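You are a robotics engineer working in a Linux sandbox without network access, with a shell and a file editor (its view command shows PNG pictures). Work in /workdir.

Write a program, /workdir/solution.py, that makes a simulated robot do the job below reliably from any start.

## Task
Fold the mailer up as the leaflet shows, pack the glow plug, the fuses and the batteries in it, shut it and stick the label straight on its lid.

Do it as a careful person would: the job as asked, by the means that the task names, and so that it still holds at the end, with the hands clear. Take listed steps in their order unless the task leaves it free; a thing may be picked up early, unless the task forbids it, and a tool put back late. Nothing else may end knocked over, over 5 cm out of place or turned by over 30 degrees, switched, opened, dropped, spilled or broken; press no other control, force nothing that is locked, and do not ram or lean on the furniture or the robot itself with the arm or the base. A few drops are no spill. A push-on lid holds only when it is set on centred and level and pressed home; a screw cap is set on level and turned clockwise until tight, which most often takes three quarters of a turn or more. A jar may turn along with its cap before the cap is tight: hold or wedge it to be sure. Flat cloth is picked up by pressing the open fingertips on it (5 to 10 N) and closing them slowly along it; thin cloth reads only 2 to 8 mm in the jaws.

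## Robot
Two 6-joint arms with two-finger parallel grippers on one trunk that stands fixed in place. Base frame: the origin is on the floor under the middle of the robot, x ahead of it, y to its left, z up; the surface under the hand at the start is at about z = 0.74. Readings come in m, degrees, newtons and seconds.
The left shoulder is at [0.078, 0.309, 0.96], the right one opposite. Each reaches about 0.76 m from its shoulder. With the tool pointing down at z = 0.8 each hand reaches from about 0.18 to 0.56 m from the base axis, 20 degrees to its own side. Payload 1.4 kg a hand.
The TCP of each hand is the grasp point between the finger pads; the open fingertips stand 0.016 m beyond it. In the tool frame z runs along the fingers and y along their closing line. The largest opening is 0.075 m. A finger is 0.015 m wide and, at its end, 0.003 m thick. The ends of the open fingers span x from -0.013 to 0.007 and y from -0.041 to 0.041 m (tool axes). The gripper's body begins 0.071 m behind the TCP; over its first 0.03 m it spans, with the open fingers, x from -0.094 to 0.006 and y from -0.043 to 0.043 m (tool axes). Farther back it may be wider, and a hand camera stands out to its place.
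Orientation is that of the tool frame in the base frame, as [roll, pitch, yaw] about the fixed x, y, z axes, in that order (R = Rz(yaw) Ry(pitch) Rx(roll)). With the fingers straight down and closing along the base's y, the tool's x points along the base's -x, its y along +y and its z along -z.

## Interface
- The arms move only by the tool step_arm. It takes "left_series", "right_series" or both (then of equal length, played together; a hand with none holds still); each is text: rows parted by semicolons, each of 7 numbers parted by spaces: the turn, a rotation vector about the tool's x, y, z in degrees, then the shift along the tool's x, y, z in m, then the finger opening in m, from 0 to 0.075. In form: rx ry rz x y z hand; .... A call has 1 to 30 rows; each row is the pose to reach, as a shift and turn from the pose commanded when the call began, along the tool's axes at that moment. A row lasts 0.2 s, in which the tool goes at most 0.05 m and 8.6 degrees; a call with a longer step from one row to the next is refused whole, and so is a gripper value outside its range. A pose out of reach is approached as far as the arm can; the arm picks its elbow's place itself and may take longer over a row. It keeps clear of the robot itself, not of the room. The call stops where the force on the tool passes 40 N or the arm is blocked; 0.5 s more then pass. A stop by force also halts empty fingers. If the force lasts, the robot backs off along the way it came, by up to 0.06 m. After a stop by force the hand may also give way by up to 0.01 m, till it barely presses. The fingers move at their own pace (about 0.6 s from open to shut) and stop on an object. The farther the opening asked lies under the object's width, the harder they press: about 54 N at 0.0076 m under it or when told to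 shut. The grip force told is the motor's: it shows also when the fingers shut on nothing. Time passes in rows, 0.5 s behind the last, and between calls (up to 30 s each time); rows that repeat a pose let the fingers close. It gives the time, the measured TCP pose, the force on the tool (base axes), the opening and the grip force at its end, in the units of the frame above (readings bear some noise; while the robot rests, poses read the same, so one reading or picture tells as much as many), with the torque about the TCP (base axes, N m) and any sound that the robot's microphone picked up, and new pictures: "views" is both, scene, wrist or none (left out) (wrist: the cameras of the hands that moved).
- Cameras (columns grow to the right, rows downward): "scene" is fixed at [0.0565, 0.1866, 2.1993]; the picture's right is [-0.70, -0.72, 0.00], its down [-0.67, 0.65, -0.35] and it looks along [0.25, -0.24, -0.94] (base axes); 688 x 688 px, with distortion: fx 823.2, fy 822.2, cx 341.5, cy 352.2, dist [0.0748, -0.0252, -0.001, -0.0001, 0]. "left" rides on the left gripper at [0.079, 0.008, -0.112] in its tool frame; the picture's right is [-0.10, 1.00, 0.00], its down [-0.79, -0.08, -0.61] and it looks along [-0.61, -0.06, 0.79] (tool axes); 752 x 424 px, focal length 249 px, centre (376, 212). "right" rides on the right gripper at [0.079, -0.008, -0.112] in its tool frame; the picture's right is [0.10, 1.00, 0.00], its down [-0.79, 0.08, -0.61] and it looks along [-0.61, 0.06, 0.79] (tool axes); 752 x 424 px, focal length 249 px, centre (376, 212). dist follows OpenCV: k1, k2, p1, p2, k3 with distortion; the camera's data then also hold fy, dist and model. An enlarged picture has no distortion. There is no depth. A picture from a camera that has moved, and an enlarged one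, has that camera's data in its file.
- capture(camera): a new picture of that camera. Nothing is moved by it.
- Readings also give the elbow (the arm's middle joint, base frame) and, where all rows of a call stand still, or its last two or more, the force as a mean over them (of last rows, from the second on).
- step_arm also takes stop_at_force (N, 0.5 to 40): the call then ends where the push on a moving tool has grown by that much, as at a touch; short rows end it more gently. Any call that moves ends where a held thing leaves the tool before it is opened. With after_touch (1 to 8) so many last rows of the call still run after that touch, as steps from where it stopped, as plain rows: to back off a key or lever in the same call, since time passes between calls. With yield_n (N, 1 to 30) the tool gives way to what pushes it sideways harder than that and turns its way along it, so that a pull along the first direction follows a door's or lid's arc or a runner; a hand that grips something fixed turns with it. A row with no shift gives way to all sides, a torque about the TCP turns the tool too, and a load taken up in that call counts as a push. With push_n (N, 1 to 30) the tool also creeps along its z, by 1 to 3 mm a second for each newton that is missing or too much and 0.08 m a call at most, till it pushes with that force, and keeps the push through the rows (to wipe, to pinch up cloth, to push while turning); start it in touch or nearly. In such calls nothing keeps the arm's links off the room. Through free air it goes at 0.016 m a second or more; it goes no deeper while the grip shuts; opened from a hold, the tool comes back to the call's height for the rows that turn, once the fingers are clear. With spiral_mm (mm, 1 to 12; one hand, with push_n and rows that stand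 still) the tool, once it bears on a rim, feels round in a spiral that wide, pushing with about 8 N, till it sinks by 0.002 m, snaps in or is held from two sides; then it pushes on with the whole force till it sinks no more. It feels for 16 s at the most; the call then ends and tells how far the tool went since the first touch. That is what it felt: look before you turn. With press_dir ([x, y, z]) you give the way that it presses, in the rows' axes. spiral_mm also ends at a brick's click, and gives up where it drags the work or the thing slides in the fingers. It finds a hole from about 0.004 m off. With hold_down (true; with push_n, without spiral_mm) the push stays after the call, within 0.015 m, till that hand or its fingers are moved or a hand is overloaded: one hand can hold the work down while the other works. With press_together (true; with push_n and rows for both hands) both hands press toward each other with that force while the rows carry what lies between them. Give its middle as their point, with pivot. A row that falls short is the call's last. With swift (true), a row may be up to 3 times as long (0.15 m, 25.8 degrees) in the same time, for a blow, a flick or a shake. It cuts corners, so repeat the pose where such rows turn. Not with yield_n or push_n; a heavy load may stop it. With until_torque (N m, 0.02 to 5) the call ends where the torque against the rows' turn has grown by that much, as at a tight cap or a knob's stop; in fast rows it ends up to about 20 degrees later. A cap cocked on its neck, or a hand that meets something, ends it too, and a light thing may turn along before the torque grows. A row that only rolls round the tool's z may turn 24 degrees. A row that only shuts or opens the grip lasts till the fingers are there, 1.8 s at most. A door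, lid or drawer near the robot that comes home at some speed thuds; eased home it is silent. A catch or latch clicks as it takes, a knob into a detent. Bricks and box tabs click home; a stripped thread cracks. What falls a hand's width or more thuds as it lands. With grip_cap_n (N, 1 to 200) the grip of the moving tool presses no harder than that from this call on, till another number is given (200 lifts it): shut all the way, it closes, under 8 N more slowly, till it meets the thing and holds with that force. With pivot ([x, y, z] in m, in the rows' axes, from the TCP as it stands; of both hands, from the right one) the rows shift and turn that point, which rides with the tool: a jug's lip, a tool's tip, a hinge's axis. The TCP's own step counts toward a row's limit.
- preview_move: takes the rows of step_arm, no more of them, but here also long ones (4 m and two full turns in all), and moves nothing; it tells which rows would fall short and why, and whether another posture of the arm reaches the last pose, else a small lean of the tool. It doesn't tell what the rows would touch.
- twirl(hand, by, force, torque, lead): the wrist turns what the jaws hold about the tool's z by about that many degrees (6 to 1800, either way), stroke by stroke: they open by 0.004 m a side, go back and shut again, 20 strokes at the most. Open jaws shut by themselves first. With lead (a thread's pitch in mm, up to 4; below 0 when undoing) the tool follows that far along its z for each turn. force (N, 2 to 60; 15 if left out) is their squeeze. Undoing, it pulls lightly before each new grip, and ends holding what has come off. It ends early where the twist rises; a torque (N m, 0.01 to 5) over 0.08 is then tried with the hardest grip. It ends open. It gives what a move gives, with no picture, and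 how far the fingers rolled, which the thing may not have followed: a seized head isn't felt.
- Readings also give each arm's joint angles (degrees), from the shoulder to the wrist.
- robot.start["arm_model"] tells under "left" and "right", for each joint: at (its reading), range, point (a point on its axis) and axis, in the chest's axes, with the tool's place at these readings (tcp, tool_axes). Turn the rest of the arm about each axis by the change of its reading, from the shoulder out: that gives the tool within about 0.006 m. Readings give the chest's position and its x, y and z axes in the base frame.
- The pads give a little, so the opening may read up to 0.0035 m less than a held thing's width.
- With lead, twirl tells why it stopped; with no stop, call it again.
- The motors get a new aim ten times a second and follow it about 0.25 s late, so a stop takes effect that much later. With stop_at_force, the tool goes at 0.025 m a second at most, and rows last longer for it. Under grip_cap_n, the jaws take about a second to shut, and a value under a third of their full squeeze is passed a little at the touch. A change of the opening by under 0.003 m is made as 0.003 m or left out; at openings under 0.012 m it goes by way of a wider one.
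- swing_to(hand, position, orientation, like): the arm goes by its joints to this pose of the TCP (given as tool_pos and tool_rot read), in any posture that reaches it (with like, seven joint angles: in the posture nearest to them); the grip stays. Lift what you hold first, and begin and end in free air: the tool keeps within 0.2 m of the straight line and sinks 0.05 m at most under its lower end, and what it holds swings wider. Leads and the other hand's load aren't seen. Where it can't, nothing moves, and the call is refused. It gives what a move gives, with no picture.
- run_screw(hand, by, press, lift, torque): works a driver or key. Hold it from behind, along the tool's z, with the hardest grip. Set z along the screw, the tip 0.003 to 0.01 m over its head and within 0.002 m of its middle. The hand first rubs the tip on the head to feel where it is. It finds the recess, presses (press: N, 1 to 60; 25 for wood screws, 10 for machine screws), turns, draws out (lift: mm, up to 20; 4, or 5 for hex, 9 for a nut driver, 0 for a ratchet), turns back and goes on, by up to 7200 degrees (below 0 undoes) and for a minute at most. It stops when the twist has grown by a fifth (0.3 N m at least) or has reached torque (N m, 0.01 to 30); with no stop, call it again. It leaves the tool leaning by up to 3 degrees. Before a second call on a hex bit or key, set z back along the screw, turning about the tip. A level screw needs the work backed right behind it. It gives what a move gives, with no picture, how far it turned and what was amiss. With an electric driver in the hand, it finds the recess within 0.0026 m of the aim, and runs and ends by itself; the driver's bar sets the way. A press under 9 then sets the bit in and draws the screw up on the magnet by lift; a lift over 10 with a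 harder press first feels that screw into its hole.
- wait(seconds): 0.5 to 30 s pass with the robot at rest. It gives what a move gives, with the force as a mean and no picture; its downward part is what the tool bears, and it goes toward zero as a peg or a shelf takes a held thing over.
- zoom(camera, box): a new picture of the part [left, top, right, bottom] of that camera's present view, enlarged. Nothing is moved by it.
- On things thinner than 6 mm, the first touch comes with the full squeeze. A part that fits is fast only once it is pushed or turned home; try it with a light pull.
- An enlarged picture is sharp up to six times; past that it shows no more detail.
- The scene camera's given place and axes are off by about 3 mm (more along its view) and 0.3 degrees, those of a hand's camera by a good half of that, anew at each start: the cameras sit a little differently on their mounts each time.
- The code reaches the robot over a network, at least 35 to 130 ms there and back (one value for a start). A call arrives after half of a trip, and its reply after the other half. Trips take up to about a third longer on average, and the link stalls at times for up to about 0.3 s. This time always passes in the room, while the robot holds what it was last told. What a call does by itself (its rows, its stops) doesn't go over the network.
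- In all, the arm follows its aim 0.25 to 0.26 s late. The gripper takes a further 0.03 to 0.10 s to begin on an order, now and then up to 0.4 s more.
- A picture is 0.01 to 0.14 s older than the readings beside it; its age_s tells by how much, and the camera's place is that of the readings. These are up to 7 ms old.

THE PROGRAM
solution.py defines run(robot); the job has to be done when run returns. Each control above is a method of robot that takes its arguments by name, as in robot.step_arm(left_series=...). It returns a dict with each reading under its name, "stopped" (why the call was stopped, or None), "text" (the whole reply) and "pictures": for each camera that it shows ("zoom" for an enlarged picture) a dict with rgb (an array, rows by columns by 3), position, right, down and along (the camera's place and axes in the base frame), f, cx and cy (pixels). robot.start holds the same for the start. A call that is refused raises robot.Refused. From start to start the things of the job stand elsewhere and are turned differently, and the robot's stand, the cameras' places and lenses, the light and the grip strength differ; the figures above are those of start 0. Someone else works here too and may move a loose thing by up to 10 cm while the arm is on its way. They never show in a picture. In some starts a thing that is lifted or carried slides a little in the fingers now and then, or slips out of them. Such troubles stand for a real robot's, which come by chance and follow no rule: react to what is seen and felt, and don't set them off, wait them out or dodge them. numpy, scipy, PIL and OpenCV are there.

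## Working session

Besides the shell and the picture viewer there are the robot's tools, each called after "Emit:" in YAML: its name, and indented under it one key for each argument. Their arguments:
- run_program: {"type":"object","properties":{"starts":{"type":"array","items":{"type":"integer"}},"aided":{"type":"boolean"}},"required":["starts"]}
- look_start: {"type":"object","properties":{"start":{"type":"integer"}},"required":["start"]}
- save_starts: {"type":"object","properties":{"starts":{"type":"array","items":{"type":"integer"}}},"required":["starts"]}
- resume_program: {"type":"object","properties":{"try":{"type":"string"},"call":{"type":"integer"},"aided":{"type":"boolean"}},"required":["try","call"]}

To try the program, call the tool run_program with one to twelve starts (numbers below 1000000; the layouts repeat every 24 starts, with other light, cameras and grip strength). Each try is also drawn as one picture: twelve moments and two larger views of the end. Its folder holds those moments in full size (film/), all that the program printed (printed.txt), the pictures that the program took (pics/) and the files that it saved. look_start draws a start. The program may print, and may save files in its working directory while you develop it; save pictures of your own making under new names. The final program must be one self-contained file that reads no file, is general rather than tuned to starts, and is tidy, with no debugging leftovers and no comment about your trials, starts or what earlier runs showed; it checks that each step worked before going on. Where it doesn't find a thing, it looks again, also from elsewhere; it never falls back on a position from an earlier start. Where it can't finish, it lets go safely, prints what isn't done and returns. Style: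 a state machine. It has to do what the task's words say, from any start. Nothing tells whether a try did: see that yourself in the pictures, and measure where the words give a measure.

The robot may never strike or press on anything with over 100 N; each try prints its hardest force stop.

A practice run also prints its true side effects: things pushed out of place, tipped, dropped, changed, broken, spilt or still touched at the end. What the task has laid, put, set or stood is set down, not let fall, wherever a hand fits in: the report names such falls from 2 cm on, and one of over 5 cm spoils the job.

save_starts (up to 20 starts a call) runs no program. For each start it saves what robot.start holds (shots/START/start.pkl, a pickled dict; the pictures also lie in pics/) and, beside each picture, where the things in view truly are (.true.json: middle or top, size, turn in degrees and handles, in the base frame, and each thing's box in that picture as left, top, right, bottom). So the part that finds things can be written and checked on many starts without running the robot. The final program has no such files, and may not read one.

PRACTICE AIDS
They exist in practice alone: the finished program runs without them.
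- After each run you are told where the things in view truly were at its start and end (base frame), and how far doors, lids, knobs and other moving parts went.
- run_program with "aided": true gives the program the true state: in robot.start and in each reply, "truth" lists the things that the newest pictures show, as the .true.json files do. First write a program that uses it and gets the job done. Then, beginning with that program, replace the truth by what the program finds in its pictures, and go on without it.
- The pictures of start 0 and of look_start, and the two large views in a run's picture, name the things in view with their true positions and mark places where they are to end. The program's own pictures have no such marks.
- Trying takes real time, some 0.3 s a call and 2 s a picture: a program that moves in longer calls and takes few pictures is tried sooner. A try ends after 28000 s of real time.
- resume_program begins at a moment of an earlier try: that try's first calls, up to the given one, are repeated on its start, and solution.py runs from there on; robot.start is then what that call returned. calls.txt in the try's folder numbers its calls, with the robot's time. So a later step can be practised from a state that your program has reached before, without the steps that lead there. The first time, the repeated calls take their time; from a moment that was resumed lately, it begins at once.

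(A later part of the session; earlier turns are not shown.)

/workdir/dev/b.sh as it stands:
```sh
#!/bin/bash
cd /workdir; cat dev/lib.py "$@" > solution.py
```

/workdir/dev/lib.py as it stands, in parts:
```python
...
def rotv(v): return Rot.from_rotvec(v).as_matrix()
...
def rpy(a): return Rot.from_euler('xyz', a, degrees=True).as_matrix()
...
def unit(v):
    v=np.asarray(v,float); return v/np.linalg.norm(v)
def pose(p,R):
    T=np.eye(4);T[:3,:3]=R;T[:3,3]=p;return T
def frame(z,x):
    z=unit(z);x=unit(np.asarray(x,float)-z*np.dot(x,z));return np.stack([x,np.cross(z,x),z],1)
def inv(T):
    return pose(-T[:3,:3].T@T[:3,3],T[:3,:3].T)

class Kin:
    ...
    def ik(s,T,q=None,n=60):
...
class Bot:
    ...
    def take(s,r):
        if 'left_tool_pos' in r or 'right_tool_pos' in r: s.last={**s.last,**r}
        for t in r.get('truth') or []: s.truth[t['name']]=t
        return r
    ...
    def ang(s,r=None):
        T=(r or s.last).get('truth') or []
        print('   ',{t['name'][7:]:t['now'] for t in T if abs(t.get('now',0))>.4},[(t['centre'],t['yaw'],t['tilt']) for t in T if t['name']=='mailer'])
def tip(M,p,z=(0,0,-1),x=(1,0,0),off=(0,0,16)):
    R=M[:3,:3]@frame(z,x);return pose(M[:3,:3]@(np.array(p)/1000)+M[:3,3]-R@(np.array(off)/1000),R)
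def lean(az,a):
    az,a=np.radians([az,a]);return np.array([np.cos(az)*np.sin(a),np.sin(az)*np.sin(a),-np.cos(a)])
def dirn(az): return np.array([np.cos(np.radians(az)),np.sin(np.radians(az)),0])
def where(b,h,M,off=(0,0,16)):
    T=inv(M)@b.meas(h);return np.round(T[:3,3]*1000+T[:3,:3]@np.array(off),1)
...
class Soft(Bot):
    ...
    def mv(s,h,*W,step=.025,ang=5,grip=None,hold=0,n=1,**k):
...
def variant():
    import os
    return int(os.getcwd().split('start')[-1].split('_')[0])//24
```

View /workdir/dev/a.png

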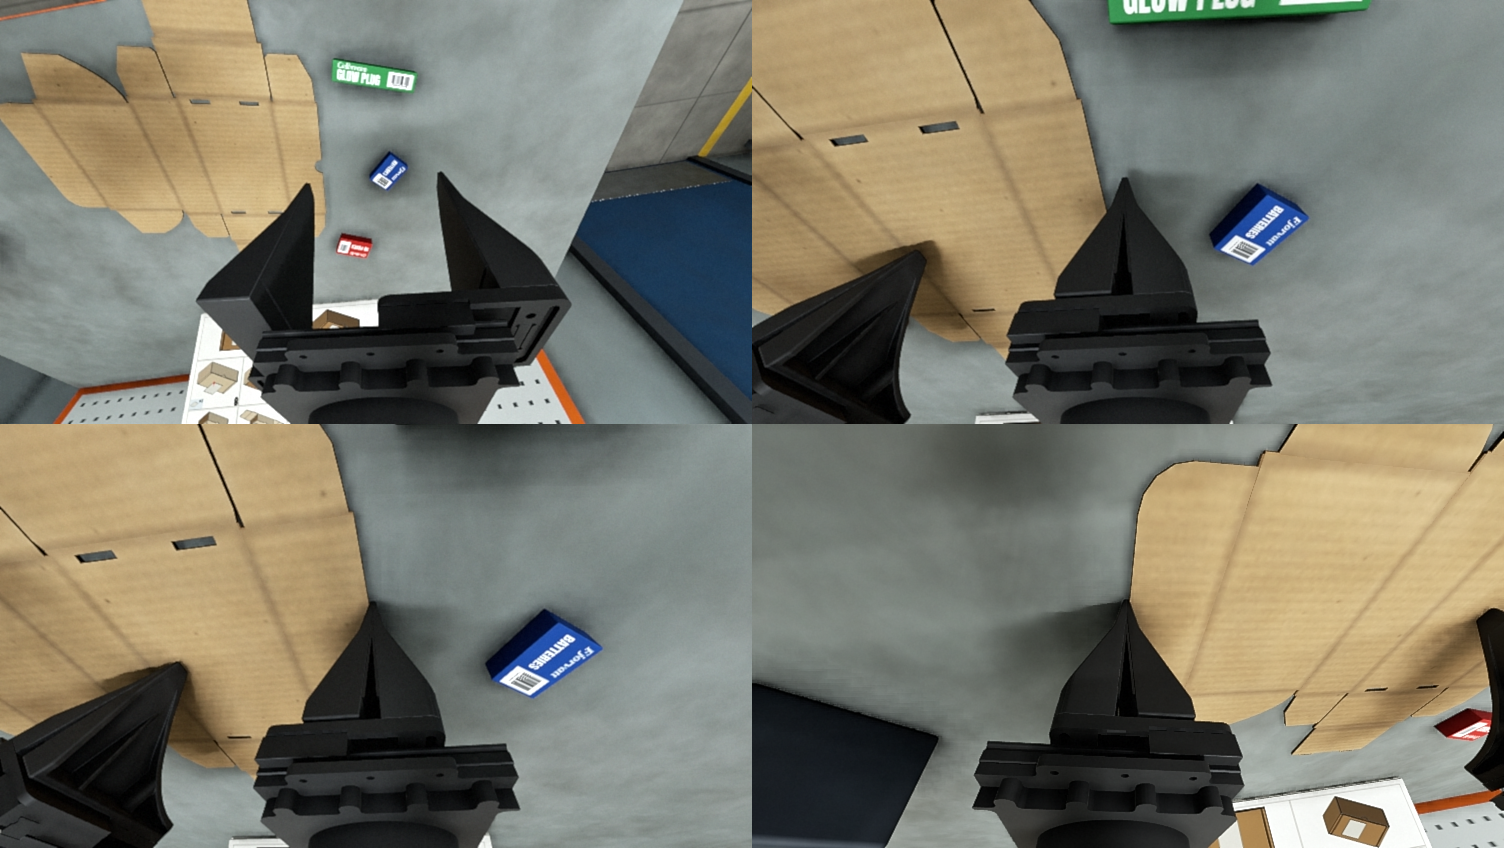

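```bash
cd /workdir && cat > dev/vis.py <<'E'
from scipy.ndimage import map_coordinates
def _arc(cx,cy,r,a,b,n=4): return [(cx+r*np.cos(t),cy+r*np.sin(t)) for t in np.radians(np.linspace(a,b,n))]
def _rect(x0,x1,y0,y1): return [(x0,y0),(x1,y0),(x1,y1),(x0,y1)]
HALF=1.4
def panels():
    """name -> (parent, point on hinge, direction away from hinge, outline)"""
    P={'base':(None,(0,0),(0,1),_rect(-93.2,93.2,-56.6,56.6)),
       'front':('base',(0,-56.6),(0,-1),_rect(-90,90,-114.8,-56.6)),
       'back':('base',(0,56.6),(0,1),_rect(-90,90,56.6,114.8)),
       'lid':('back',(0,114.8),(0,1),_rect(-82,82,114.8,224.3)),
       'flap':('lid',(0,224.3),(0,1),[(-77.7,224.3),(77.7,224.3)]+_arc(55.7,255,22,0,90)+_arc(-55.7,255,22,90,180))}
    ear=[(90,60),(138.5,60),(142.5,64),(142.5,97),(118,111),(90,113)]
    wing=[(82,117.5),(95,121),(105,128),(115,140),(131.5,164),(131.5,201),(82,218)]
    for s,n in((1,'R'),(-1,'L')):
        m=lambda pts,t=1:[(s*x,t*y) for x,y in pts][::s*t]
        P['fear'+n]=('front',(s*90,0),(s,0),m(ear,-1));P['bear'+n]=('back',(s*90,0),(s,0),m(ear))
        P['outer'+n]=('base',(s*93.2,0),(s,0),m(_rect(93.2,151.2,-58.2,58.2)))
        P['top'+n]=('outer'+n,(s*151.2,0),(s,0),m(_rect(151.2,158,-55,55)))
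        P['inner'+n]=('top'+n,(s*158,0),(s,0),m([(158,-54),(214.7,-51),(214.7,51),(158,54)]))
        P['wing'+n]=('lid',(s*82,0),(s,0),m(wing))
    return P
PAN=panels();NAMES=list(PAN)
def fold(ang):
    """panel frames (mm, origin on the table under the base's middle) for the given crease angles"""
    F={}
    for n,(par,p,d,_) in PAN.items():
        if par is None: F[n]=pose([0,0,HALF],np.eye(3));continue
        t=np.radians(ang.get(n,0));c,s=np.cos(t),np.sin(t);u=np.array([d[0],d[1],0.]);z=np.array([0,0,1.])
        R=np.eye(3)+(c-1)*(np.outer(u,u)+np.outer(z,z))+s*(np.outer(z,u)-np.outer(u,z));h=np.array([p[0],p[1],0.])
        F[n]=F[par]@pose(h-R@h,R)
    return F
def _inside(poly,X,m=0):
    A=np.array(poly,float);E=np.roll(A,-1,0)-A;N=np.c_[E[:,1],-E[:,0]]/np.linalg.norm(E,axis=1)[:,None]
    return (X@N.T-(A*N).sum(1)).max(1)<m
def _samples(step=4):
    S=[]
    def add(i,poly,hole=False):
        for a,b in zip(np.array(poly,float),np.roll(poly,-1,0)):
            L=np.linalg.norm(b-a);t=(b-a)/L;k=max(1,int(L/(step/2 if hole else step)))
            for j in range(k):
                p=a+(b-a)*(j+.5)/k;o=np.array([t[1],-t[0]])*(-1 if hole else 1);n=NAMES[i]
                if n=='front' and abs(p[0])<12 and p[1]<-114: continue
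                if n[:5]=='inner' and abs(p[0])>214 and 18<abs(p[1])<42:
                    if not 22<abs(p[1])<38: continue
                    p=p+3*o
                nb=[m for m in NAMES if m!=n and not hole and (PAN[m][0]==n or PAN[n][0]==m) and _inside(PAN[m][3],(p+.5*o)[None])[0]]
                if nb and PAN[nb[0]][0]==n: continue
                S.append([i,*p,*t,*o,bool(nb)])
    for i,n in enumerate(NAMES): add(i,PAN[n][3])
    for sx in(1,-1):
        for sy in(1,-1): add(0,_rect(sx*87-2.5,sx*87+2.5,sy*30-12,sy*30+12),True)
    S=np.array(S,float);z=np.zeros((len(S),1))
    return S[:,0].astype(int),np.c_[S[:,1:3],z],np.c_[S[:,3:5],z],np.c_[S[:,5:7],z],S[:,7]>0
S_PAN,S_P,S_T,S_O,S_CREASE=_samples()
def hits(F,eye,X,skip=None,before=True,m=0):
    """which of the rays eye->X meet a panel (before X, or anywhere)"""
    out=np.zeros(len(X),bool)
    for i,n in enumerate(NAMES):
        I=inv(F[n]);e=I[:3,:3]@eye+I[:3,3];D=X@I[:3,:3].T+I[:3,3]-e
        t=(np.sign(e[2])*HALF-e[2])/np.where(abs(D[:,2])<1e-9,1e-9,D[:,2])
        ok=(t>0)&_inside(PAN[n][3],e[:2]+t[:,None]*D[:,:2],m)
        if n=='base':
            Q=abs(e[:2]+t[:,None]*D[:,:2]);ok&=~((abs(Q[:,0]-87)<2.5)&(abs(Q[:,1]-30)<12))
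        if before: ok&=(1-t)*np.linalg.norm(D,axis=1)>1.5
        if skip is not None: ok&=skip!=i
        out|=ok
    return out
class Pic:
    def __init__(s,p):
        s.rgb=np.asarray(p['rgb']);s.h,s.w=s.rgb.shape[:2];s.f=np.array([p['f'],p.get('fy',p['f'])]);s.c=np.array([p['cx'],p['cy']],float)-.5
        u,_,v=np.linalg.svd(np.array([p['right'],p['down'],p['along']],float).T);s.T=pose(np.array(p['position'])*1000,u@v)
        s.k=p.get('dist');s.L=np.log(cv2.GaussianBlur(s.rgb.astype(np.float32),(0,0),.8)+10)
        s.lum=s.L.mean(2);s.warm=s.L[...,0]-s.L[...,2]
    def px(s,X,T=None):
        T=s.T if T is None else T
        Y=(X-T[:3,3])@T[:3,:3];z=np.maximum(Y[...,2:],1.);x=Y[...,:2]/z
        if s.k is not None:
            k1,k2,p1,p2,k3=s.k;r=np.minimum((x*x).sum(-1,keepdims=True),1.);a,b=x[...,:1],x[...,1:]
            x=x*(1+k1*r+k2*r*r+k3*r**3)+np.concatenate([2*p1*a*b+p2*(r+2*a*a),p1*(r+2*b*b)+2*p2*a*b],-1)
        return x*s.f+s.c
    def at(s,img,U): return map_coordinates(img,[U[...,1],U[...,0]],order=1,mode='nearest')
def points(ang,side,idx=slice(None)):
    F=fold(ang);A=np.array([F[n] for n in NAMES])[S_PAN[idx]]
    return np.einsum('nij,nj->ni',A[:,:3,:3],S_P[idx]+np.outer(side,[0,0,HALF]))+A[:,:3,3],A,F
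def visible(pic,C,ang):
    """visible edge samples: index, face side, pixel, outward pixel normal, whether open table lies beyond"""
    _,A,F=points(ang,np.zeros(len(S_P)));eye=C[:3,3];X=np.einsum('nij,nj->ni',A[:,:3,:3],S_P)+A[:,:3,3]
    V=eye-X;d=np.linalg.norm(V,axis=1);cs=(V*A[:,:3,2]).sum(1)/d;side=np.sign(cs);X=X+side[:,None]*HALF*A[:,:3,2]
    U=pic.px(X,C);t=pic.px(X+np.einsum('nij,nj->ni',A[:,:3,:3],S_T),C)-U;o=pic.px(X+np.einsum('nij,nj->ni',A[:,:3,:3],S_O),C)-U
    L=np.linalg.norm(t,axis=1)+1e-9;N=np.c_[t[:,1],-t[:,0]]/L[:,None];N*=np.sign((N*o).sum(1))[:,None]
    ok=((X-eye)@C[:3,2]>25)&(U[:,0]>3)&(U[:,0]<pic.w-4)&(U[:,1]>3)&(U[:,1]<pic.h-4)&(abs(cs)>.08)&(L*d/pic.f[0]>.25)
    i=np.flatnonzero(ok);i=i[~hits(F,eye,X[i],S_PAN[i])]
    W=(U[i]+N[i]*(3.5*pic.f[0]/d[i]+1)[:,None]-pic.c)/pic.f
    Y=(U[i]-pic.c)/pic.f;R=(X[i]-eye)@C[:3,:3];R=np.c_[R[:,:2]/R[:,2:]+W-Y,np.ones(len(i))]@C[:3,:3].T
    return i,side[i],U[i],N[i],~hits(F,eye,eye+R*100,before=False)
def nudge(C,x,about):
    R=rotv(np.radians(x[3:6]));return pose(about+R@(C[:3,3]-about)+x[:3],R@C[:3,:3])
def fit(pic,C,ang,free={},sig=(15,15,8,4,4,6),ranges=(30,20,12,8,5,3,3),about=None):
    """refines the camera's pose C in the mailer's frame and the free crease angles on the picture's edges"""
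    about=C[:3,3]+C[:3,2]*150 if about is None else about
    keys=list(free);x=np.zeros(6+len(keys));P=1/np.r_[sig,[free[k] for k in keys]]**2
    state=lambda x:(nudge(C,x,about),{**ang,**{k:ang.get(k,0)+v for k,v in zip(keys,x[6:])}})
    for r in ranges:
        Cx,a=state(x);i,side,U,N,sil=visible(pic,Cx,a)
        keep=sil|((r<=8)&(~S_CREASE[i]|(abs(np.array([a.get(n,0) for n in NAMES]))[S_PAN[i]]>35)))
        i,side,U,N,sil=i[keep],side[keep],U[keep],N[keep],sil[keep]
        if len(i)<10: return None
        s=np.arange(-r-1.5,r+1.6,.5);G=U[:,None]+s[None,:,None]*N[:,None]
        w,l=pic.at(pic.warm,G),pic.at(pic.lum,G);gw,gl=w[:,:-4]-w[:,4:],l[:,:-4]-l[:,4:];s=s[2:-2]
        card=(w[:,:-4]>pic.level)&(l[:,:-4]>pic.dark)
        g=np.where(sil[:,None],gw*card,abs(gl)*(card|((w[:,4:]>pic.level)&(l[:,4:]>pic.dark))))
        g0,gm,gp=g[:,1:-1],g[:,:-2],g[:,2:];s=s[1:-1]
        peak=(g0>=gm)&(g0>gp)&(g0>np.where(sil,.12,.06)[:,None])
        pos=s+.25*(gm-gp)/np.minimum(gm-2*g0+gp,-1e-6)
        res=lambda x:((pic.px(points(state(x)[1],side,i)[0],state(x)[0])-U)*N).sum(1)
        J=np.array([(res(x+e*.05)-res(x))/.05 for e in np.eye(len(x))]).T;d=np.zeros(len(x))
        for sc in r*np.array([.7,.5,.4,.3,.3]):
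            e=pos-(J@d)[:,None];W=peak*np.minimum(g0/.25,1)/(1+(e/sc)**2)**2
            j=W.argmax(1);k=np.arange(len(j));wt=W[k,j]*np.where(sil,1,.5)/(4*sc*sc+1)
            H=J.T@(J*wt[:,None])+np.diag(P);d=np.linalg.solve(H,J.T@(wt*np.where(peak[k,j],pos[k,j],0))-P*x)
        x=x+d
    good=peak[k,j]&(abs(pos[k,j]-J@d)<1.5);Cx,a=state(x)
    return dict(C=Cx,ang=a,x=x,sd=np.sqrt(np.diag(np.linalg.inv(H))),good=good,sil=sil,U=U,i=i)
E
cat > dev/vt.py <<'E'
import sys,json,glob,pickle
exec(open('/workdir/dev/lib.py').read());exec(open('/workdir/dev/vis.py').read())
np.set_printoptions(precision=1,suppress=True,linewidth=200)
def load(f):
    p=json.load(open(f[:-4]+'.json'));p['rgb']=cv2.imread(f)[...,::-1];return p
def draw(pic,r,k=1):
    I=cv2.resize(pic.rgb[...,::-1].copy(),None,fx=k,fy=k)
    for u,g,s in zip(r['U'],r['good'],r['sil']): cv2.circle(I,tuple(np.round((u+.5)*k-.5).astype(int)),1,((0,255,0) if s else (255,200,0)) if g else (0,0,255),-1)
    return I
def levels(pic):
    w=pic.warm[(pic.lum>4.2)];h,e=np.histogram(w,np.arange(-.4,1.2,.02));pic.level=e[h[:32].argmax()]+.25;pic.dark=3.7
E
cat > dev/t1.py <<'E'
exec(open('/workdir/dev/vt.py').read())
M=pose([430,29,740],rpy([0,0,169]));I=[]
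for f in sorted(glob.glob('runs/015_start20/pics/*left.png'))[:3]+sorted(glob.glob('runs/015_start116/pics/*t.png'))[2:]+sorted(glob.glob('runs/015_start164/pics/*t.png'))[2:3]:
    pic=Pic(load(f));levels(pic);C=inv(M)@pic.T;t=time.time()
    h=1 if 'left' in f else -1
    tcp=C[:3,3]+C[:3,:3]@(np.array([[-.10*h,1,0],[-.79,-.08*h,-.61],[-.61,-.06*h,.79]])@np.array([-79,-8*h,128]))
    r=fit(pic,C,{},about=tcp);print(f[9:],tcp,r['x'],r['sd'],r['good'].sum(),len(r['good']),round(time.time()-t,2));I.append(draw(pic,r))
cv2.imwrite('dev/a.png',np.vstack([np.hstack(I[:2]),np.hstack(I[2:4])]))
E
python3 dev/t1.py
```

```text
start20/pics/000_left.png [  96.9 -171.9  220.6] [-1.2 -5.1 -0.9 -2.8 -1.6 -2.3] [1.2 0.7 1.5 0.2 0.2 0.1] 454 580 0.1
start20/pics/002_left.png [  42.3 -126.6   12.6] [-0.4 -6.  -0.1 -3.  -1.3 -2.2] [0.6 0.4 1.3 0.3 0.2 0.2] 185 427 0.09
start20/pics/006_left.png [  37.4 -109.3    0.8] [-0.8 -7.9 -1.  -3.1 -1.1 -2.1] [0.5 0.4 1.3 0.4 0.2 0.2] 162 418 0.08
start116/pics/002_left.png [ 4.1 13.6 18.8] [-1.7 -6.9 -2.8 -4.1 -0.6 -1.9] [0.2 0.3 0.3 0.1 0.1 0.1] 233 414 0.08
start116/pics/006_right.png [  1.8 276.   -1.4] [-0.3  0.3  2.6 -1.3  1.6 -1.3] [0.3 0.3 0.8 0.2 0.2 0.1] 265 335 0.08
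start116/pics/016_right.png [ -6.3 286.5 142.7] [ 0.3 -2.9 -0.4 -2.1  1.7 -1.3] [0.8 0.6 1.5 0.2 0.2 0.1] 346 423 0.08
start164/pics/002_left.png [1.4 2.3 3.3] [-0.4 -7.9  4.2 -3.6 -0.5 -2.3] [0.2 0.3 0.3 0.1 0.2 0.1] 187 367 0.08
```

View /workdir/dev/a.png

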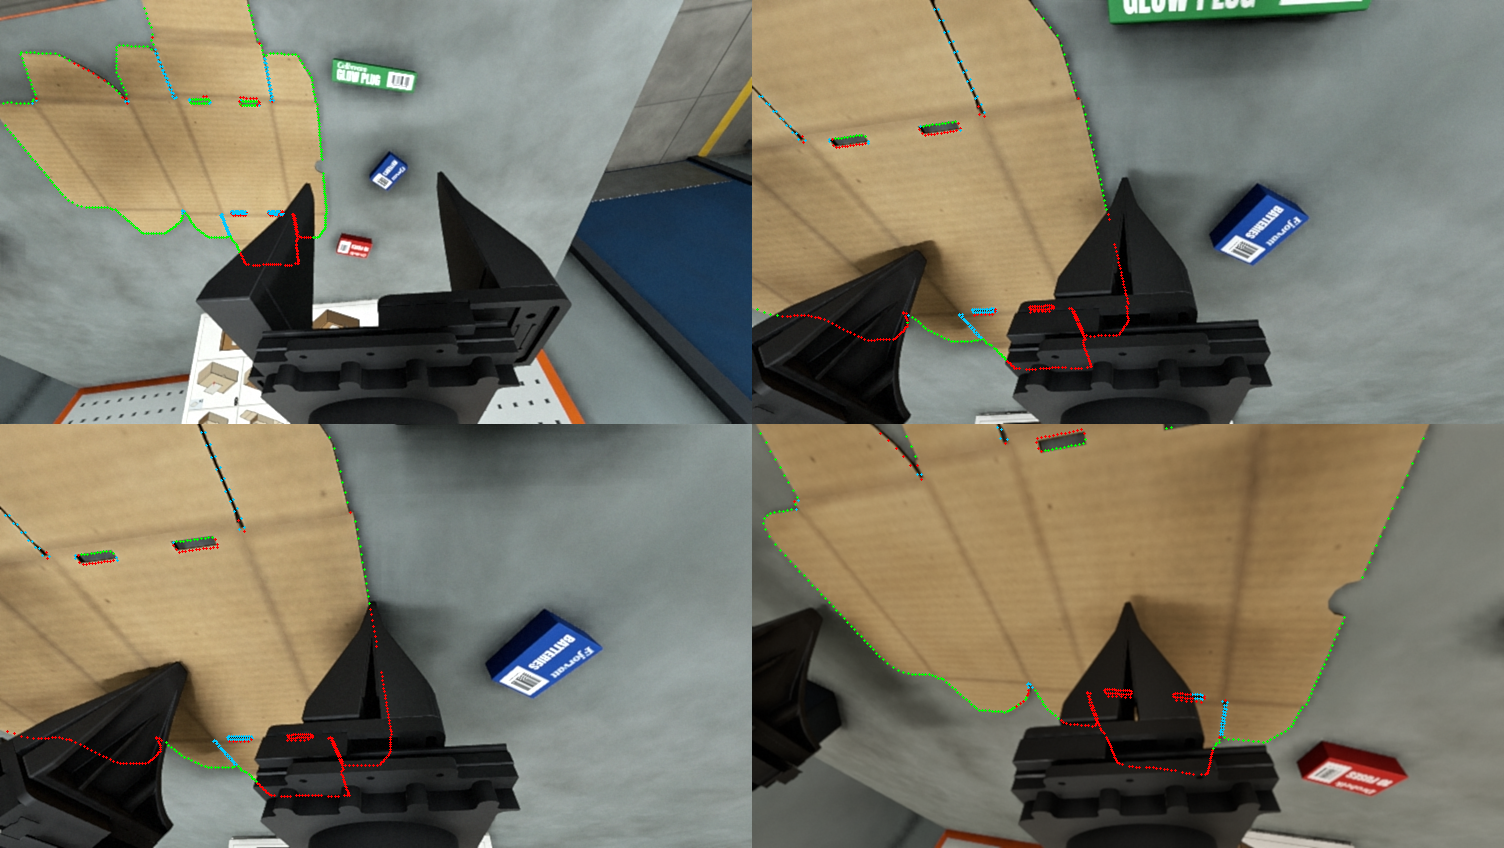

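```bash
cd /workdir
cat > dev/e8.py <<'E'
import pickle
def run(robot):
    v=variant()
    b=Soft(robot);M=b.M();f=lambda *v:M[:3,:3]@np.array(v,float);Z=np.array([0,0,1.])
    log=open('log.txt','w');np.set_printoptions(precision=1,suppress=True)
    names=['front wall']
    def rep(t,h):
        T=b.last['truth'];m=[(np.round((inv(M)@np.r_[x['centre'],1])[:2]*1000),x['yaw']) for x in T if x['name']=='mailer']
        print(t,b.last['t'],where(b,h,M),np.round(M[:3,:3].T@b.last[h+'_contact_force'],1),[x['now'] for n in names for x in T if x['name']=='mailer '+n],*m,file=log,flush=True)
    X=dirn(0)
    if v>=7:
        rng=np.random.default_rng(v);D=[];truth=dict(b.truth)
        home={'left':pose([.3,.36,.95],frame([0,0,-1],dirn(180))),'right':pose([.3,-.33,.95],frame([0,0,-1],dirn(180)))}
        for h in home: b.mv(h,home[h],step=.04,ang=7)
        for h,s in(('left',1),('right',-1)):
            n=0
            while n<26:
                p=np.array([rng.uniform(.3,.46),s*rng.uniform(-.05,.1) +(.03 if s>0 else -.03),rng.uniform(.80,.92)])
                T=pose(p,frame(lean(-s*rng.uniform(20,130),rng.uniform(0,35)),dirn(s*rng.uniform(90,215))))
                if b.K[h].ik(T,b.q[h])[1]>1e-4: continue
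                def snap(tag):
                    r=b.take(robot.capture(camera=h));D.append((h,tag,r['pictures'][h],{k:x for k,x in b.last.items() if k.startswith(h)},b.sg[h].copy(),b.F[h].copy(),b.cmd[h].copy()))
                b.mv(h,T,step=.04,ang=7,hold=1);snap('free');n+=1
                if n%7==0:
                    z=T.copy();z[:3,3]=[.42,0,.76];b.mv(h,z);z[2,3]=.742+.016*-z[2,2];b.mv(h,z.copy(),(z.copy(),-Z*5),n=2,hold=1);snap('5N')
                    b.mv(h,(z.copy(),-Z*25),n=2,hold=1);snap('25N');u=rng.normal(size=3)*[1,1,0];u=unit(u)*8
                    b.mv(h,(z.copy(),-Z*25+u),n=2,hold=1);snap('side');b.mv(h,(z.copy(),-Z*25-u),n=2,hold=1);snap('side')
                    b.mv(h,z.copy(),n=2);z[2,3]=.82;b.mv(h,z)
            b.mv(h,home[h],step=.04,ang=7)
        pickle.dump((D,robot.start['arm_model'],robot.start['chest position'],truth,b.truth),open('cal.pkl','wb'))
        return
    H=lambda z:tip(M,[20,20,z],lean(-90,28),X)
    a0=[7,2,12][v%3]
    P=lambda r,z,a=a0:tip(M,[35,-50.6-r,z],lean(90,a),X);r0=58.2;u=f(0,1,0);N=9
    b.mv('right',H(80),H(15),grip=0);b.mv('left',P(r0+12,80),P(r0+12,10),grip=0)
    b.mv('right',H(3),(H(3),-Z*26-2*u),n=2);rep('hold','right')
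    b.mv('left',P(r0+10,1),(P(r0+10,1),-2*Z),n=2);rep('down','left')
    z=where(b,'left',M)[2]
    b.mv('left',(P(r0+9,z),2*u-2*Z),(P(r0+2,z),3*u-2*Z),(P(r0+2,z),N*u-3*Z),step=.003);rep('push','left')
    r=-where(b,'left',M)[1]-50.6
    def arc(th):
        t=np.radians(th);return (P(r-r0*(1-np.cos(t)),z+r0*np.sin(t)),N*(u*np.cos(t)-Z*np.sin(t))+3.5*min(1,th/12)*(u*np.sin(t)+Z*np.cos(t)))
    b.mv('left',*[arc(x) for x in(2,6,12,20,28)],views='wrist');rep(28,'left')
    b.mv('left',*[arc(x) for x in(36,44,52)],views='wrist');rep(52,'left')
    b.mv('left',P(r0+15,z+r0*.8));rep('off','left')
    b.mv('left',P(r0+12,5,30),views='wrist');rep('low','left')
    b.mv('left',P(45,6,30),P(35,18,30),step=.01);rep('under','left')
    def A(th,a=25):
        t=np.radians(th);return P(42*np.cos(t)+4*np.sin(t),42*np.sin(t)-3*np.cos(t),a)
    b.mv('left',A(45),step=.01)
    for th in [60,90,105,120,135,150]:
        b.mv('left',*[A(x) for x in np.arange(th-30 if th>60 else 45,th+1,15)],step=.01,hold=1);rep(th,'left')
        b.mv('left',A(th-20),A(th-45),A(th-60),step=.015,hold=1);rep('   back','left')
    b.take(robot.wait(seconds=8));rep('wait','left')
    b.take(robot.capture(camera='left'))
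E
dev/b.sh dev/e8.py
```

```text
(no output)
```

Emit:
run_program:
  starts: [20,44,68,188,197]
  aided: true

```text
start 20: the program ran to its end; ended at 52 s after 25 calls; force stops 0; side effects: order mailer is still touched; order mailer front is still touched; picture: runs/016_start20/film.png
truly, at the start (base frame, m): mailer middle [0.43, 0.029, 0.741], turned 169.0 degrees; glow plug middle [0.342, 0.237, 0.749], turned 74.0 degrees; mailer inside top [0.43, 0.025, 0.743], turned 169.0 degrees; fuses middle [0.62, 0.158, 0.748], turned -116.0 degrees; batteries middle [0.474, 0.239, 0.748], turned -46.0 degrees; label middle [0.425, -0.518, 0.815], turned -54.0 degrees; mailer right front ear middle [0.333, 0.133, 0.741], turned to -0.0 degrees (shut 90.0, open 0.0); mailer front wall middle [0.446, 0.112, 0.741], turned to 0.0 degrees (shut 90.0, open 0.0); mailer right back ear middle [0.302, -0.032, 0.741], turned to 0.0 degrees (shut 90.0, open 0.0); mailer right lid wing middle [0.297, -0.119, 0.741], turned to 0.0 degrees (shut 90.0, open 0.0); mailer right outer wall middle [0.31, 0.052, 0.741], turned to -0.0 degrees (shut 90.0, open 0.0); mailer right wall top middle [0.278, 0.058, 0.741], turned to -0.0 degrees (shut 90.0, open 0.0); mailer right inner wall middle [0.247, 0.064, 0.741], turned to -0.0 degrees (shut 90.0, open 0.0); mailer lid middle [0.398, -0.138, 0.741], turned to -0.0 degrees (shut 90.0, open 0.0); mailer back wall middle [0.414, -0.056, 0.741], turned to -0.0 degrees (shut 90.0, open 0.0); mailer left front ear middle [0.559, 0.09, 0.741], turned to -0.0 degrees (shut 90.0, open 0.0)
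truly, at the end (base frame, m): mailer middle [0.43, 0.028, 0.741], turned 169.0 degrees; glow plug middle [0.342, 0.237, 0.749], turned 74.0 degrees; mailer inside top [0.43, 0.025, 0.743], turned 169.0 degrees; fuses middle [0.62, 0.158, 0.748], turned -116.0 degrees; batteries middle [0.474, 0.239, 0.748], turned -46.0 degrees; label middle [0.425, -0.518, 0.815], turned -54.0 degrees; mailer front wall middle [0.446, 0.109, 0.755], turned to 28.5 degrees (shut 90.0, open 0.0); mailer back wall middle [0.414, -0.056, 0.741], turned to 0.0 degrees (shut 90.0, open 0.0); mailer right front ear middle [0.333, 0.129, 0.755], turned to -0.0 degrees (shut 90.0, open 0.0); mailer right outer wall middle [0.31, 0.051, 0.741], turned to 0.0 degrees (shut 90.0, open 0.0); mailer right back ear middle [0.302, -0.033, 0.741], turned to 0.0 degrees (shut 90.0, open 0.0); mailer right wall top middle [0.278, 0.057, 0.742], turned to -0.0 degrees (shut 90.0, open 0.0); mailer lid middle [0.399, -0.138, 0.741], turned to -0.0 degrees (shut 90.0, open 0.0); mailer left back ear middle [0.527, -0.076, 0.741], turned to 0.0 degrees (shut 90.0, open 0.0); mailer left outer wall middle [0.551, 0.006, 0.741], turned to 0.0 degrees (shut 90.0, open 0.0); mailer left front ear middle [0.558, 0.086, 0.755], turned to -0.0 degrees (shut 90.0, open 0.0)
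truly, parts that move: mailer right front ear turns from 90 (shut) to 0 (open) degrees: -0 at the start, -0 to -0 on the way, -0 at the end; mailer front wall turns from 90 (shut) to 0 (open) degrees: 0 at the start, 0 to 29.1 on the way, 28.5 at the end; mailer right back ear turns from 90 (shut) to 0 (open) degrees: 0 at the start, 0 to 0 on the way, 0 at the end; mailer right lid wing turns from 90 (shut) to 0 (open) degrees: 0 at the start, 0 to 0 on the way, 0 at the end; mailer right outer wall turns from 90 (shut) to 0 (open) degrees: -0 at the start, -0 to -0 on the way, 0 at the end; mailer right wall top turns from 90 (shut) to 0 (open) degrees: -0 at the start, -0 to -0 on the way, -0 at the end; mailer right inner wall turns from 90 (shut) to 0 (open) degrees: -0 at the start, -0 to -0 on the way, -0 at the end; mailer lid turns from 90 (shut) to 0 (open) degrees: -0 at the start, -0 to -0 on the way, -0 at the end

start 44: the program ran to its end; ended at 51 s after 25 calls; force stops 0; side effects: order mailer is still touched; order mailer front is still touched; picture: runs/016_start44/film.png
truly, at the start (base frame, m): mailer middle [0.43, 0.029, 0.741], turned 169.0 degrees; glow plug middle [0.342, 0.237, 0.749], turned 74.0 degrees; mailer inside top [0.43, 0.025, 0.743], turned 169.0 degrees; fuses middle [0.62, 0.158, 0.748], turned -116.0 degrees; batteries middle [0.474, 0.239, 0.748], turned -46.0 degrees; label middle [0.425, -0.518, 0.815], turned -54.0 degrees; mailer right lid wing middle [0.297, -0.119, 0.741], turned to 0.0 degrees (shut 90.0, open 0.0); mailer right back ear middle [0.302, -0.032, 0.741], turned to 0.0 degrees (shut 90.0, open 0.0); mailer lid middle [0.398, -0.138, 0.741], turned to -0.0 degrees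 (shut 90.0, open 0.0); mailer back wall middle [0.414, -0.056, 0.741], turned to -0.0 degrees (shut 90.0, open 0.0); mailer tuck flap middle [0.383, -0.217, 0.741], turned to -0.0 degrees (shut 90.0, open 0.0); mailer right front ear middle [0.333, 0.133, 0.741], turned to -0.0 degrees (shut 90.0, open 0.0); mailer right outer wall middle [0.31, 0.052, 0.741], turned to -0.0 degrees (shut 90.0, open 0.0); mailer right wall top middle [0.278, 0.058, 0.741], turned to -0.0 degrees (shut 90.0, open 0.0); mailer right inner wall middle [0.247, 0.064, 0.741], turned to -0.0 degrees (shut 90.0, open 0.0); mailer left lid wing middle [0.5, -0.158, 0.741], turned to 0.0 degrees (shut 90.0, open 0.0)
truly, at the end (base frame, m): mailer middle [0.43, 0.028, 0.741], turned 169.0 degrees; glow plug middle [0.342, 0.237, 0.749], turned 74.0 degrees; mailer inside top [0.43, 0.024, 0.743], turned 169.0 degrees; fuses middle [0.62, 0.158, 0.748], turned -116.0 degrees; batteries middle [0.474, 0.239, 0.748], turned -46.0 degrees; label middle [0.425, -0.518, 0.815], turned -54.0 degrees; mailer front wall middle [0.445, 0.107, 0.758], turned to 35.9 degrees (shut 90.0, open 0.0); mailer back wall middle [0.414, -0.056, 0.741], turned to 0.0 degrees (shut 90.0, open 0.0); mailer right front ear middle [0.332, 0.127, 0.758], turned to -0.0 degrees (shut 90.0, open 0.0); mailer right outer wall middle [0.31, 0.051, 0.741], turned to 0.0 degrees (shut 90.0, open 0.0); mailer right back ear middle [0.302, -0.033, 0.741], turned to 0.0 degrees (shut 90.0, open 0.0); mailer right wall top middle [0.278, 0.057, 0.742], turned to -0.0 degrees (shut 90.0, open 0.0); mailer lid middle [0.399, -0.138, 0.741], turned to -0.0 degrees (shut 90.0, open 0.0); mailer left back ear middle [0.527,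 -0.076, 0.741], turned to 0.0 degrees (shut 90.0, open 0.0); mailer left outer wall middle [0.551, 0.005, 0.741], turned to 0.0 degrees (shut 90.0, open 0.0); mailer left front ear middle [0.558, 0.084, 0.758], turned to -0.0 degrees (shut 90.0, open 0.0)
truly, parts that move: mailer right lid wing turns from 90 (shut) to 0 (open) degrees: 0 at the start, 0 to 0 on the way, 0 at the end; mailer right back ear turns from 90 (shut) to 0 (open) degrees: 0 at the start, 0 to 0 on the way, 0 at the end; mailer lid turns from 90 (shut) to 0 (open) degrees: -0 at the start, -0 to -0 on the way, -0 at the end; mailer back wall turns from 90 (shut) to 0 (open) degrees: -0 at the start, -0 to -0 on the way, 0 at the end; mailer tuck flap turns from 90 (shut) to 0 (open) degrees: -0 at the start, -0 to -0 on the way, -0 at the end; mailer right front ear turns from 90 (shut) to 0 (open) degrees: -0 at the start, -0 to -0 on the way, -0 at the end; mailer right outer wall turns from 90 (shut) to 0 (open) degrees: -0 at the start, -0 to -0 on the way, 0 at the end; mailer right wall top turns from 90 (shut) to 0 (open) degrees: -0 at the start, -0 to -0 on the way, -0 at the end

start 68: the program ran to its end; ended at 54 s after 25 calls; force stops 0; side effects: order mailer is still touched; picture: runs/016_start68/film.png
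truly, at the start (base frame, m): mailer middle [0.43, 0.029, 0.741], turned 169.0 degrees; glow plug middle [0.342, 0.237, 0.749], turned 74.0 degrees; mailer inside top [0.43, 0.025, 0.743], turned 169.0 degrees; fuses middle [0.62, 0.158, 0.748], turned -116.0 degrees; batteries middle [0.474, 0.239, 0.748], turned -46.0 degrees; label middle [0.425, -0.518, 0.815], turned -54.0 degrees; mailer right lid wing middle [0.297, -0.119, 0.741], turned to 0.0 degrees (shut 90.0, open 0.0); mailer right back ear middle [0.302, -0.032, 0.741], turned to 0.0 degrees (shut 90.0, open 0.0); mailer right wall top middle [0.278, 0.058, 0.741], turned to -0.0 degrees (shut 90.0, open 0.0); mailer right outer wall middle [0.31, 0.052, 0.741], turned to -0.0 degrees (shut 90.0, open 0.0); mailer right inner wall middle [0.247, 0.064, 0.741], turned to -0.0 degrees (shut 90.0, open 0.0); mailer lid middle [0.398, -0.138, 0.741], turned to -0.0 degrees (shut 90.0, open 0.0); mailer back wall middle [0.414, -0.056, 0.741], turned to -0.0 degrees (shut 90.0, open 0.0); mailer tuck flap middle [0.383, -0.217, 0.741], turned to -0.0 degrees (shut 90.0, open 0.0); mailer right front ear middle [0.333, 0.133, 0.741], turned to -0.0 degrees (shut 90.0, open 0.0); mailer left lid wing middle [0.5, -0.158, 0.741], turned to 0.0 degrees (shut 90.0, open 0.0)
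truly, at the end (base frame, m): mailer middle [0.43, 0.029, 0.741], turned 169.0 degrees; glow plug middle [0.342, 0.237, 0.749], turned 74.0 degrees; mailer inside top [0.43, 0.025, 0.743], turned 169.0 degrees; fuses middle [0.62, 0.158, 0.748], turned -116.0 degrees; batteries middle [0.474, 0.239, 0.748], turned -46.0 degrees; label middle [0.425, -0.518, 0.815], turned -54.0 degrees; mailer back wall middle [0.414, -0.055, 0.741], turned to 0.0 degrees (shut 90.0, open 0.0); mailer front wall middle [0.446, 0.113, 0.743], turned to 2.1 degrees (shut 90.0, open 0.0); mailer right front ear middle [0.333, 0.133, 0.743], turned to 0.0 degrees (shut 90.0, open 0.0); mailer right outer wall middle [0.31, 0.052, 0.741], turned to 0.0 degrees (shut 90.0, open 0.0); mailer right back ear middle [0.302, -0.032, 0.741], turned to 0.0 degrees (shut 90.0, open 0.0); mailer right wall top middle [0.278, 0.058, 0.742], turned to -0.0 degrees (shut 90.0, open 0.0); mailer lid middle [0.399, -0.138, 0.741], turned to -0.0 degrees (shut 90.0, open 0.0); mailer left back ear middle [0.527, -0.075, 0.741], turned to 0.0 degrees (shut 90.0, open 0.0); mailer left outer wall middle [0.551, 0.006, 0.741], turned to 0.0 degrees (shut 90.0, open 0.0); mailer left front ear middle [0.559, 0.09, 0.743], turned to -0.0 degrees (shut 90.0, open 0.0)
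truly, parts that move: mailer right lid wing turns from 90 (shut) to 0 (open) degrees: 0 at the start, 0 to 0 on the way, 0 at the end; mailer right back ear turns from 90 (shut) to 0 (open) degrees: 0 at the start, 0 to 0 on the way, 0 at the end; mailer right wall top turns from 90 (shut) to 0 (open) degrees: -0 at the start, -0 to -0 on the way, -0 at the end; mailer right outer wall turns from 90 (shut) to 0 (open) degrees: -0 at the start, -0 to -0 on the way, 0 at the end; mailer right inner wall turns from 90 (shut) to 0 (open) degrees: -0 at the start, -0 to -0 on the way, -0 at the end; mailer lid turns from 90 (shut) to 0 (open) degrees: -0 at the start, -0 to -0 on the way, -0 at the end; mailer back wall turns from 90 (shut) to 0 (open) degrees: -0 at the start, -0 to -0 on the way, 0 at the end; mailer tuck flap turns from 90 (shut) to 0 (open) degrees: -0 at the start, -0 to -0 on the way, -0 at the end

start 188: the program ran to its end; ended at 214 s after 174 calls; force stops 4, the hardest at 50 N; side effects: none; picture: runs/016_start188/film.png
truly, at the start (base frame, m): mailer middle [0.43, 0.029, 0.741], turned 169.0 degrees; glow plug middle [0.342, 0.237, 0.749], turned 74.0 degrees; mailer inside top [0.43, 0.025, 0.743], turned 169.0 degrees; fuses middle [0.62, 0.158, 0.748], turned -116.0 degrees; batteries middle [0.474, 0.239, 0.748], turned -46.0 degrees; label middle [0.425, -0.518, 0.815], turned -54.0 degrees; mailer right lid wing middle [0.297, -0.119, 0.741], turned to 0.0 degrees (shut 90.0, open 0.0); mailer right back ear middle [0.302, -0.032, 0.741], turned to 0.0 degrees (shut 90.0, open 0.0); mailer lid middle [0.398, -0.138, 0.741], turned to -0.0 degrees (shut 90.0, open 0.0); mailer back wall middle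 [0.414, -0.056, 0.741], turned to -0.0 degrees (shut 90.0, open 0.0); mailer right front ear middle [0.333, 0.133, 0.741], turned to -0.0 degrees (shut 90.0, open 0.0); mailer right outer wall middle [0.31, 0.052, 0.741], turned to -0.0 degrees (shut 90.0, open 0.0); mailer tuck flap middle [0.383, -0.217, 0.741], turned to -0.0 degrees (shut 90.0, open 0.0); mailer right wall top middle [0.278, 0.058, 0.741], turned to -0.0 degrees (shut 90.0, open 0.0); mailer right inner wall middle [0.247, 0.064, 0.741], turned to -0.0 degrees (shut 90.0, open 0.0); mailer front wall middle [0.446, 0.112, 0.741], turned to 0.0 degrees (shut 90.0, open 0.0)
truly, at the end (base frame, m): mailer middle [0.462, 0.019, 0.742], turned 167.0 degrees; glow plug middle [0.342, 0.237, 0.749], turned 74.0 degrees; mailer inside top [0.461, 0.015, 0.743], turned 167.0 degrees; fuses middle [0.62, 0.158, 0.748], turned -116.0 degrees; batteries middle [0.474, 0.239, 0.748], turned -46.0 degrees; label middle [0.425, -0.518, 0.815], turned -54.0 degrees; mailer tuck flap middle [0.408, -0.224, 0.742], turned to -0.0 degrees (shut 90.0, open 0.0); label feeder middle [0.459, -0.494, 0.777], turned -54.0 degrees; mailer right lid wing middle [0.324, -0.124, 0.742], turned to 0.0 degrees (shut 90.0, open 0.0); mailer lid middle [0.425, -0.146, 0.742], turned to 0.0 degrees (shut 90.0, open 0.0); mailer right front ear middle [0.369, 0.126, 0.742], turned to 0.0 degrees (shut 90.0, open 0.0); mailer left lid wing middle [0.526, -0.17, 0.742], turned to 0.0 degrees (shut 90.0, open 0.0); mailer right back ear middle [0.332, -0.038, 0.742], turned to 0.0 degrees (shut 90.0, open 0.0); mailer right inner wall middle [0.28, 0.06, 0.742], turned to -0.0 degrees (shut 90.0, open 0.0); mailer back wall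 middle [0.444, -0.064, 0.741], turned to -0.0 degrees (shut 90.0, open 0.0); mailer right wall top middle [0.311, 0.053, 0.742], turned to -0.0 degrees (shut 90.0, open 0.0)
truly, parts that move: mailer right lid wing turns from 90 (shut) to 0 (open) degrees: 0 at the start, 0 to 0 on the way, 0 at the end; mailer right back ear turns from 90 (shut) to 0 (open) degrees: 0 at the start, 0 to 0 on the way, 0 at the end; mailer lid turns from 90 (shut) to 0 (open) degrees: -0 at the start, -0 to -0 on the way, 0 at the end; mailer back wall turns from 90 (shut) to 0 (open) degrees: -0 at the start, -0 to -0 on the way, -0 at the end; mailer right front ear turns from 90 (shut) to 0 (open) degrees: -0 at the start, -0 to -0 on the way, 0 at the end; mailer right outer wall turns from 90 (shut) to 0 (open) degrees: -0 at the start, -0 to -0 on the way, 0 at the end; mailer tuck flap turns from 90 (shut) to 0 (open) degrees: -0 at the start, -0 to -0 on the way, -0 at the end; mailer right wall top turns from 90 (shut) to 0 (open) degrees: -0 at the start, -0 to -0 on the way, -0 at the end
STOPPED stopped in row 3 (left hand): the arm was blocked (hand on something outside); the commanded pose is now the measured one
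STOPPED stopped in row 5 (left hand): the force on the tool passed its limit at 43 N (the readings are from after the stop); the commanded pose is now the measured one
STOPPED stopped in row 5 (left hand): the force on the tool passed its limit at 50 N (the readings are from after the stop); the commanded pose is now the measured one
STOPPED stopped in row 6 (left hand): the force on the tool passed its limit at 44 N (the readings are from after the stop); the commanded pose is now the measured one
STOPPED stopped in row 5 (right hand): the arm was blocked (hand on something outside); the commanded pose is now the measured one
STOPPED stopped in row 3 (right hand): the arm was blocked (hand on something outside); the commanded pose is now the measured one
STOPPED stopped in row 5 (right hand): the arm was blocked (hand on something outside); the commanded pose is now the measured one
STOPPED stopped in row 5 (right hand): the force on the tool passed its limit at 40 N (the readings are from after the stop); the commanded pose is now the measured one
STOPPED stopped in row 7 (right hand): the arm was blocked (hand on something outside); the commanded pose is now the measured one

start 197: the program ran to its end; ended at 200 s after 174 calls; force stops 0; side effects: none; picture: runs/016_start197/film.png
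truly, at the start (base frame, m): mailer middle [0.384, -0.03, 0.741], turned -87.0 degrees; glow plug middle [0.316, 0.297, 0.749], turned -17.0 degrees; mailer inside top [0.388, -0.03, 0.743], turned -87.0 degrees; fuses middle [0.569, 0.198, 0.748], turned -48.0 degrees; batteries middle [0.426, 0.321, 0.748], turned -30.0 degrees; label middle [0.497, -0.377, 0.815], turned -55.0 degrees; mailer front wall middle [0.298, -0.035, 0.741], turned to 0.0 degrees (shut 90.0, open 0.0); mailer right front ear middle [0.306, -0.149, 0.741], turned to -0.0 degrees (shut 90.0, open 0.0); mailer right outer wall middle [0.391, -0.152, 0.741], turned to -0.0 degrees (shut 90.0, open 0.0); mailer right wall top middle [0.392, -0.185, 0.741], turned to 0.0 degrees (shut 90.0, open 0.0); mailer right inner wall middle [0.394, -0.216, 0.741], turned to 0.0 degrees (shut 90.0, open 0.0); mailer back wall middle [0.469, -0.025, 0.741], turned to -0.0 degrees (shut 90.0, open 0.0); mailer left inner wall middle [0.373, 0.156, 0.741], turned to 0.0 degrees (shut 90.0, open 0.0); mailer right back ear middle [0.474, -0.14, 0.741], turned to 0.0 degrees (shut 90.0, open 0.0); mailer left front ear middle [0.293, 0.08, 0.741], turned to -0.0 degrees (shut 90.0, open 0.0); mailer left wall top middle [0.375, 0.125, 0.741], turned to 0.0 degrees (shut 90.0, open 0.0)
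truly, at the end (base frame, m): mailer middle [0.402, -0.03, 0.742], turned -89.0 degrees; glow plug middle [0.316, 0.297, 0.749], turned -17.0 degrees; mailer inside top [0.406, -0.03, 0.743], turned -89.0 degrees; fuses middle [0.569, 0.198, 0.748], turned -48.0 degrees; batteries middle [0.426, 0.321, 0.748], turned -30.0 degrees; label middle [0.497, -0.377, 0.815], turned -55.0 degrees; mailer right inner wall middle [0.406, -0.217, 0.742], turned to -0.0 degrees (shut 90.0, open 0.0); mailer right wall top middle [0.406, -0.185, 0.742], turned to -0.0 degrees (shut 90.0, open 0.0); mailer right front ear middle [0.321, -0.147, 0.742], turned to 0.0 degrees (shut 90.0, open 0.0); mailer right outer wall middle [0.405, -0.153, 0.742], turned to 0.0 degrees (shut 90.0, open 0.0); label feeder middle [0.531, -0.354, 0.777], turned -55.0 degrees; mailer left inner wall middle [0.398, 0.156, 0.742], turned to -0.0 degrees (shut 90.0, open 0.0); mailer left wall top middle [0.399, 0.125, 0.742], turned to -0.0 degrees (shut 90.0, open 0.0); mailer right back ear middle [0.489, -0.143, 0.742], turned to 0.0 degrees (shut 90.0, open 0.0); mailer left front ear middle [0.315, 0.083, 0.742], turned to 0.0 degrees (shut 90.0, open 0.0); mailer left outer wall middle [0.399, 0.092, 0.742], turned to 0.0 degrees (shut 90.0, open 0.0)
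truly, parts that move: mailer front wall turns from 90 (shut) to 0 (open) degrees: 0 at the start, 0 to 0 on the way, 0 at the end; mailer right front ear turns from 90 (shut) to 0 (open) degrees: -0 at the start, -0 to -0 on the way, 0 at the end; mailer right outer wall turns from 90 (shut) to 0 (open) degrees: -0 at the start, -0 to -0 on the way, 0 at the end; mailer right wall top turns from 90 (shut) to 0 (open) degrees: 0 at the start, 0 to 0 on the way, -0 at the end; mailer right inner wall turns from 90 (shut) to 0 (open) degrees: 0 at the start, 0 to 0 on the way, -0 at the end; mailer back wall turns from 90 (shut) to 0 (open) degrees: -0 at the start, -0 to -0 on the way, -0 at the end; mailer left inner wall turns from 90 (shut) to 0 (open) degrees: 0 at the start, 0 to 0 on the way, -0 at the end; mailer right back ear turns from 90 (shut) to 0 (open) degrees: 0 at the start, 0 to 0 on the way, 0 at the end
STOPPED stopped in row 3 (left hand): the arm was blocked (hand on something outside); the commanded pose is now the measured one
STOPPED stopped in row 6 (left hand): the arm was blocked (hand on something outside); the commanded pose is now the measured one
STOPPED stopped in row 1 (left hand): the arm was blocked (hand on something outside); the commanded pose is now the measured one
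STOPPED stopped in row 4 (left hand): the arm was blocked (hand on something outside); the commanded pose is now the measured one
STOPPED stopped in row 6 (left hand): the arm was blocked (hand on something outside); the commanded pose is now the measured one
IK right 0.0195 [ 37.  70.  18.  88.  85. -30.]
IK right 0.0256 [ 37.  72.  15.  88.  84. -24.]
IK right 0.031 [ 36.  72.  17.  88.  83. -18.]
IK right 0.0343 [ 35.  71.  19.  88.  82. -12.]
IK right 0.0319 [35. 72. 19. 88. 81. -6.]
IK right 0.0204 [34. 75. 15. 88. 79.  0.]
IK right 0.0173 [33. 75. 15. 88. 78.  6.]
STOPPED stopped in row 3 (right hand): the arm was blocked (hand on something outside); the commanded pose is now the measured one
STOPPED stopped in row 3 (right hand): the arm was blocked (hand on something outside); the commanded pose is now the measured one
STOPPED stopped in row 3 (right hand): the arm was blocked (hand on something outside); the commanded pose is now the measured one
STOPPED stopped in row 5 (right hand): the arm was blocked (hand on something outside); the commanded pose is now the measured one
STOPPED stopped in row 5 (right hand): the arm was blocked (hand on something outside); the commanded pose is now the measured one
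```

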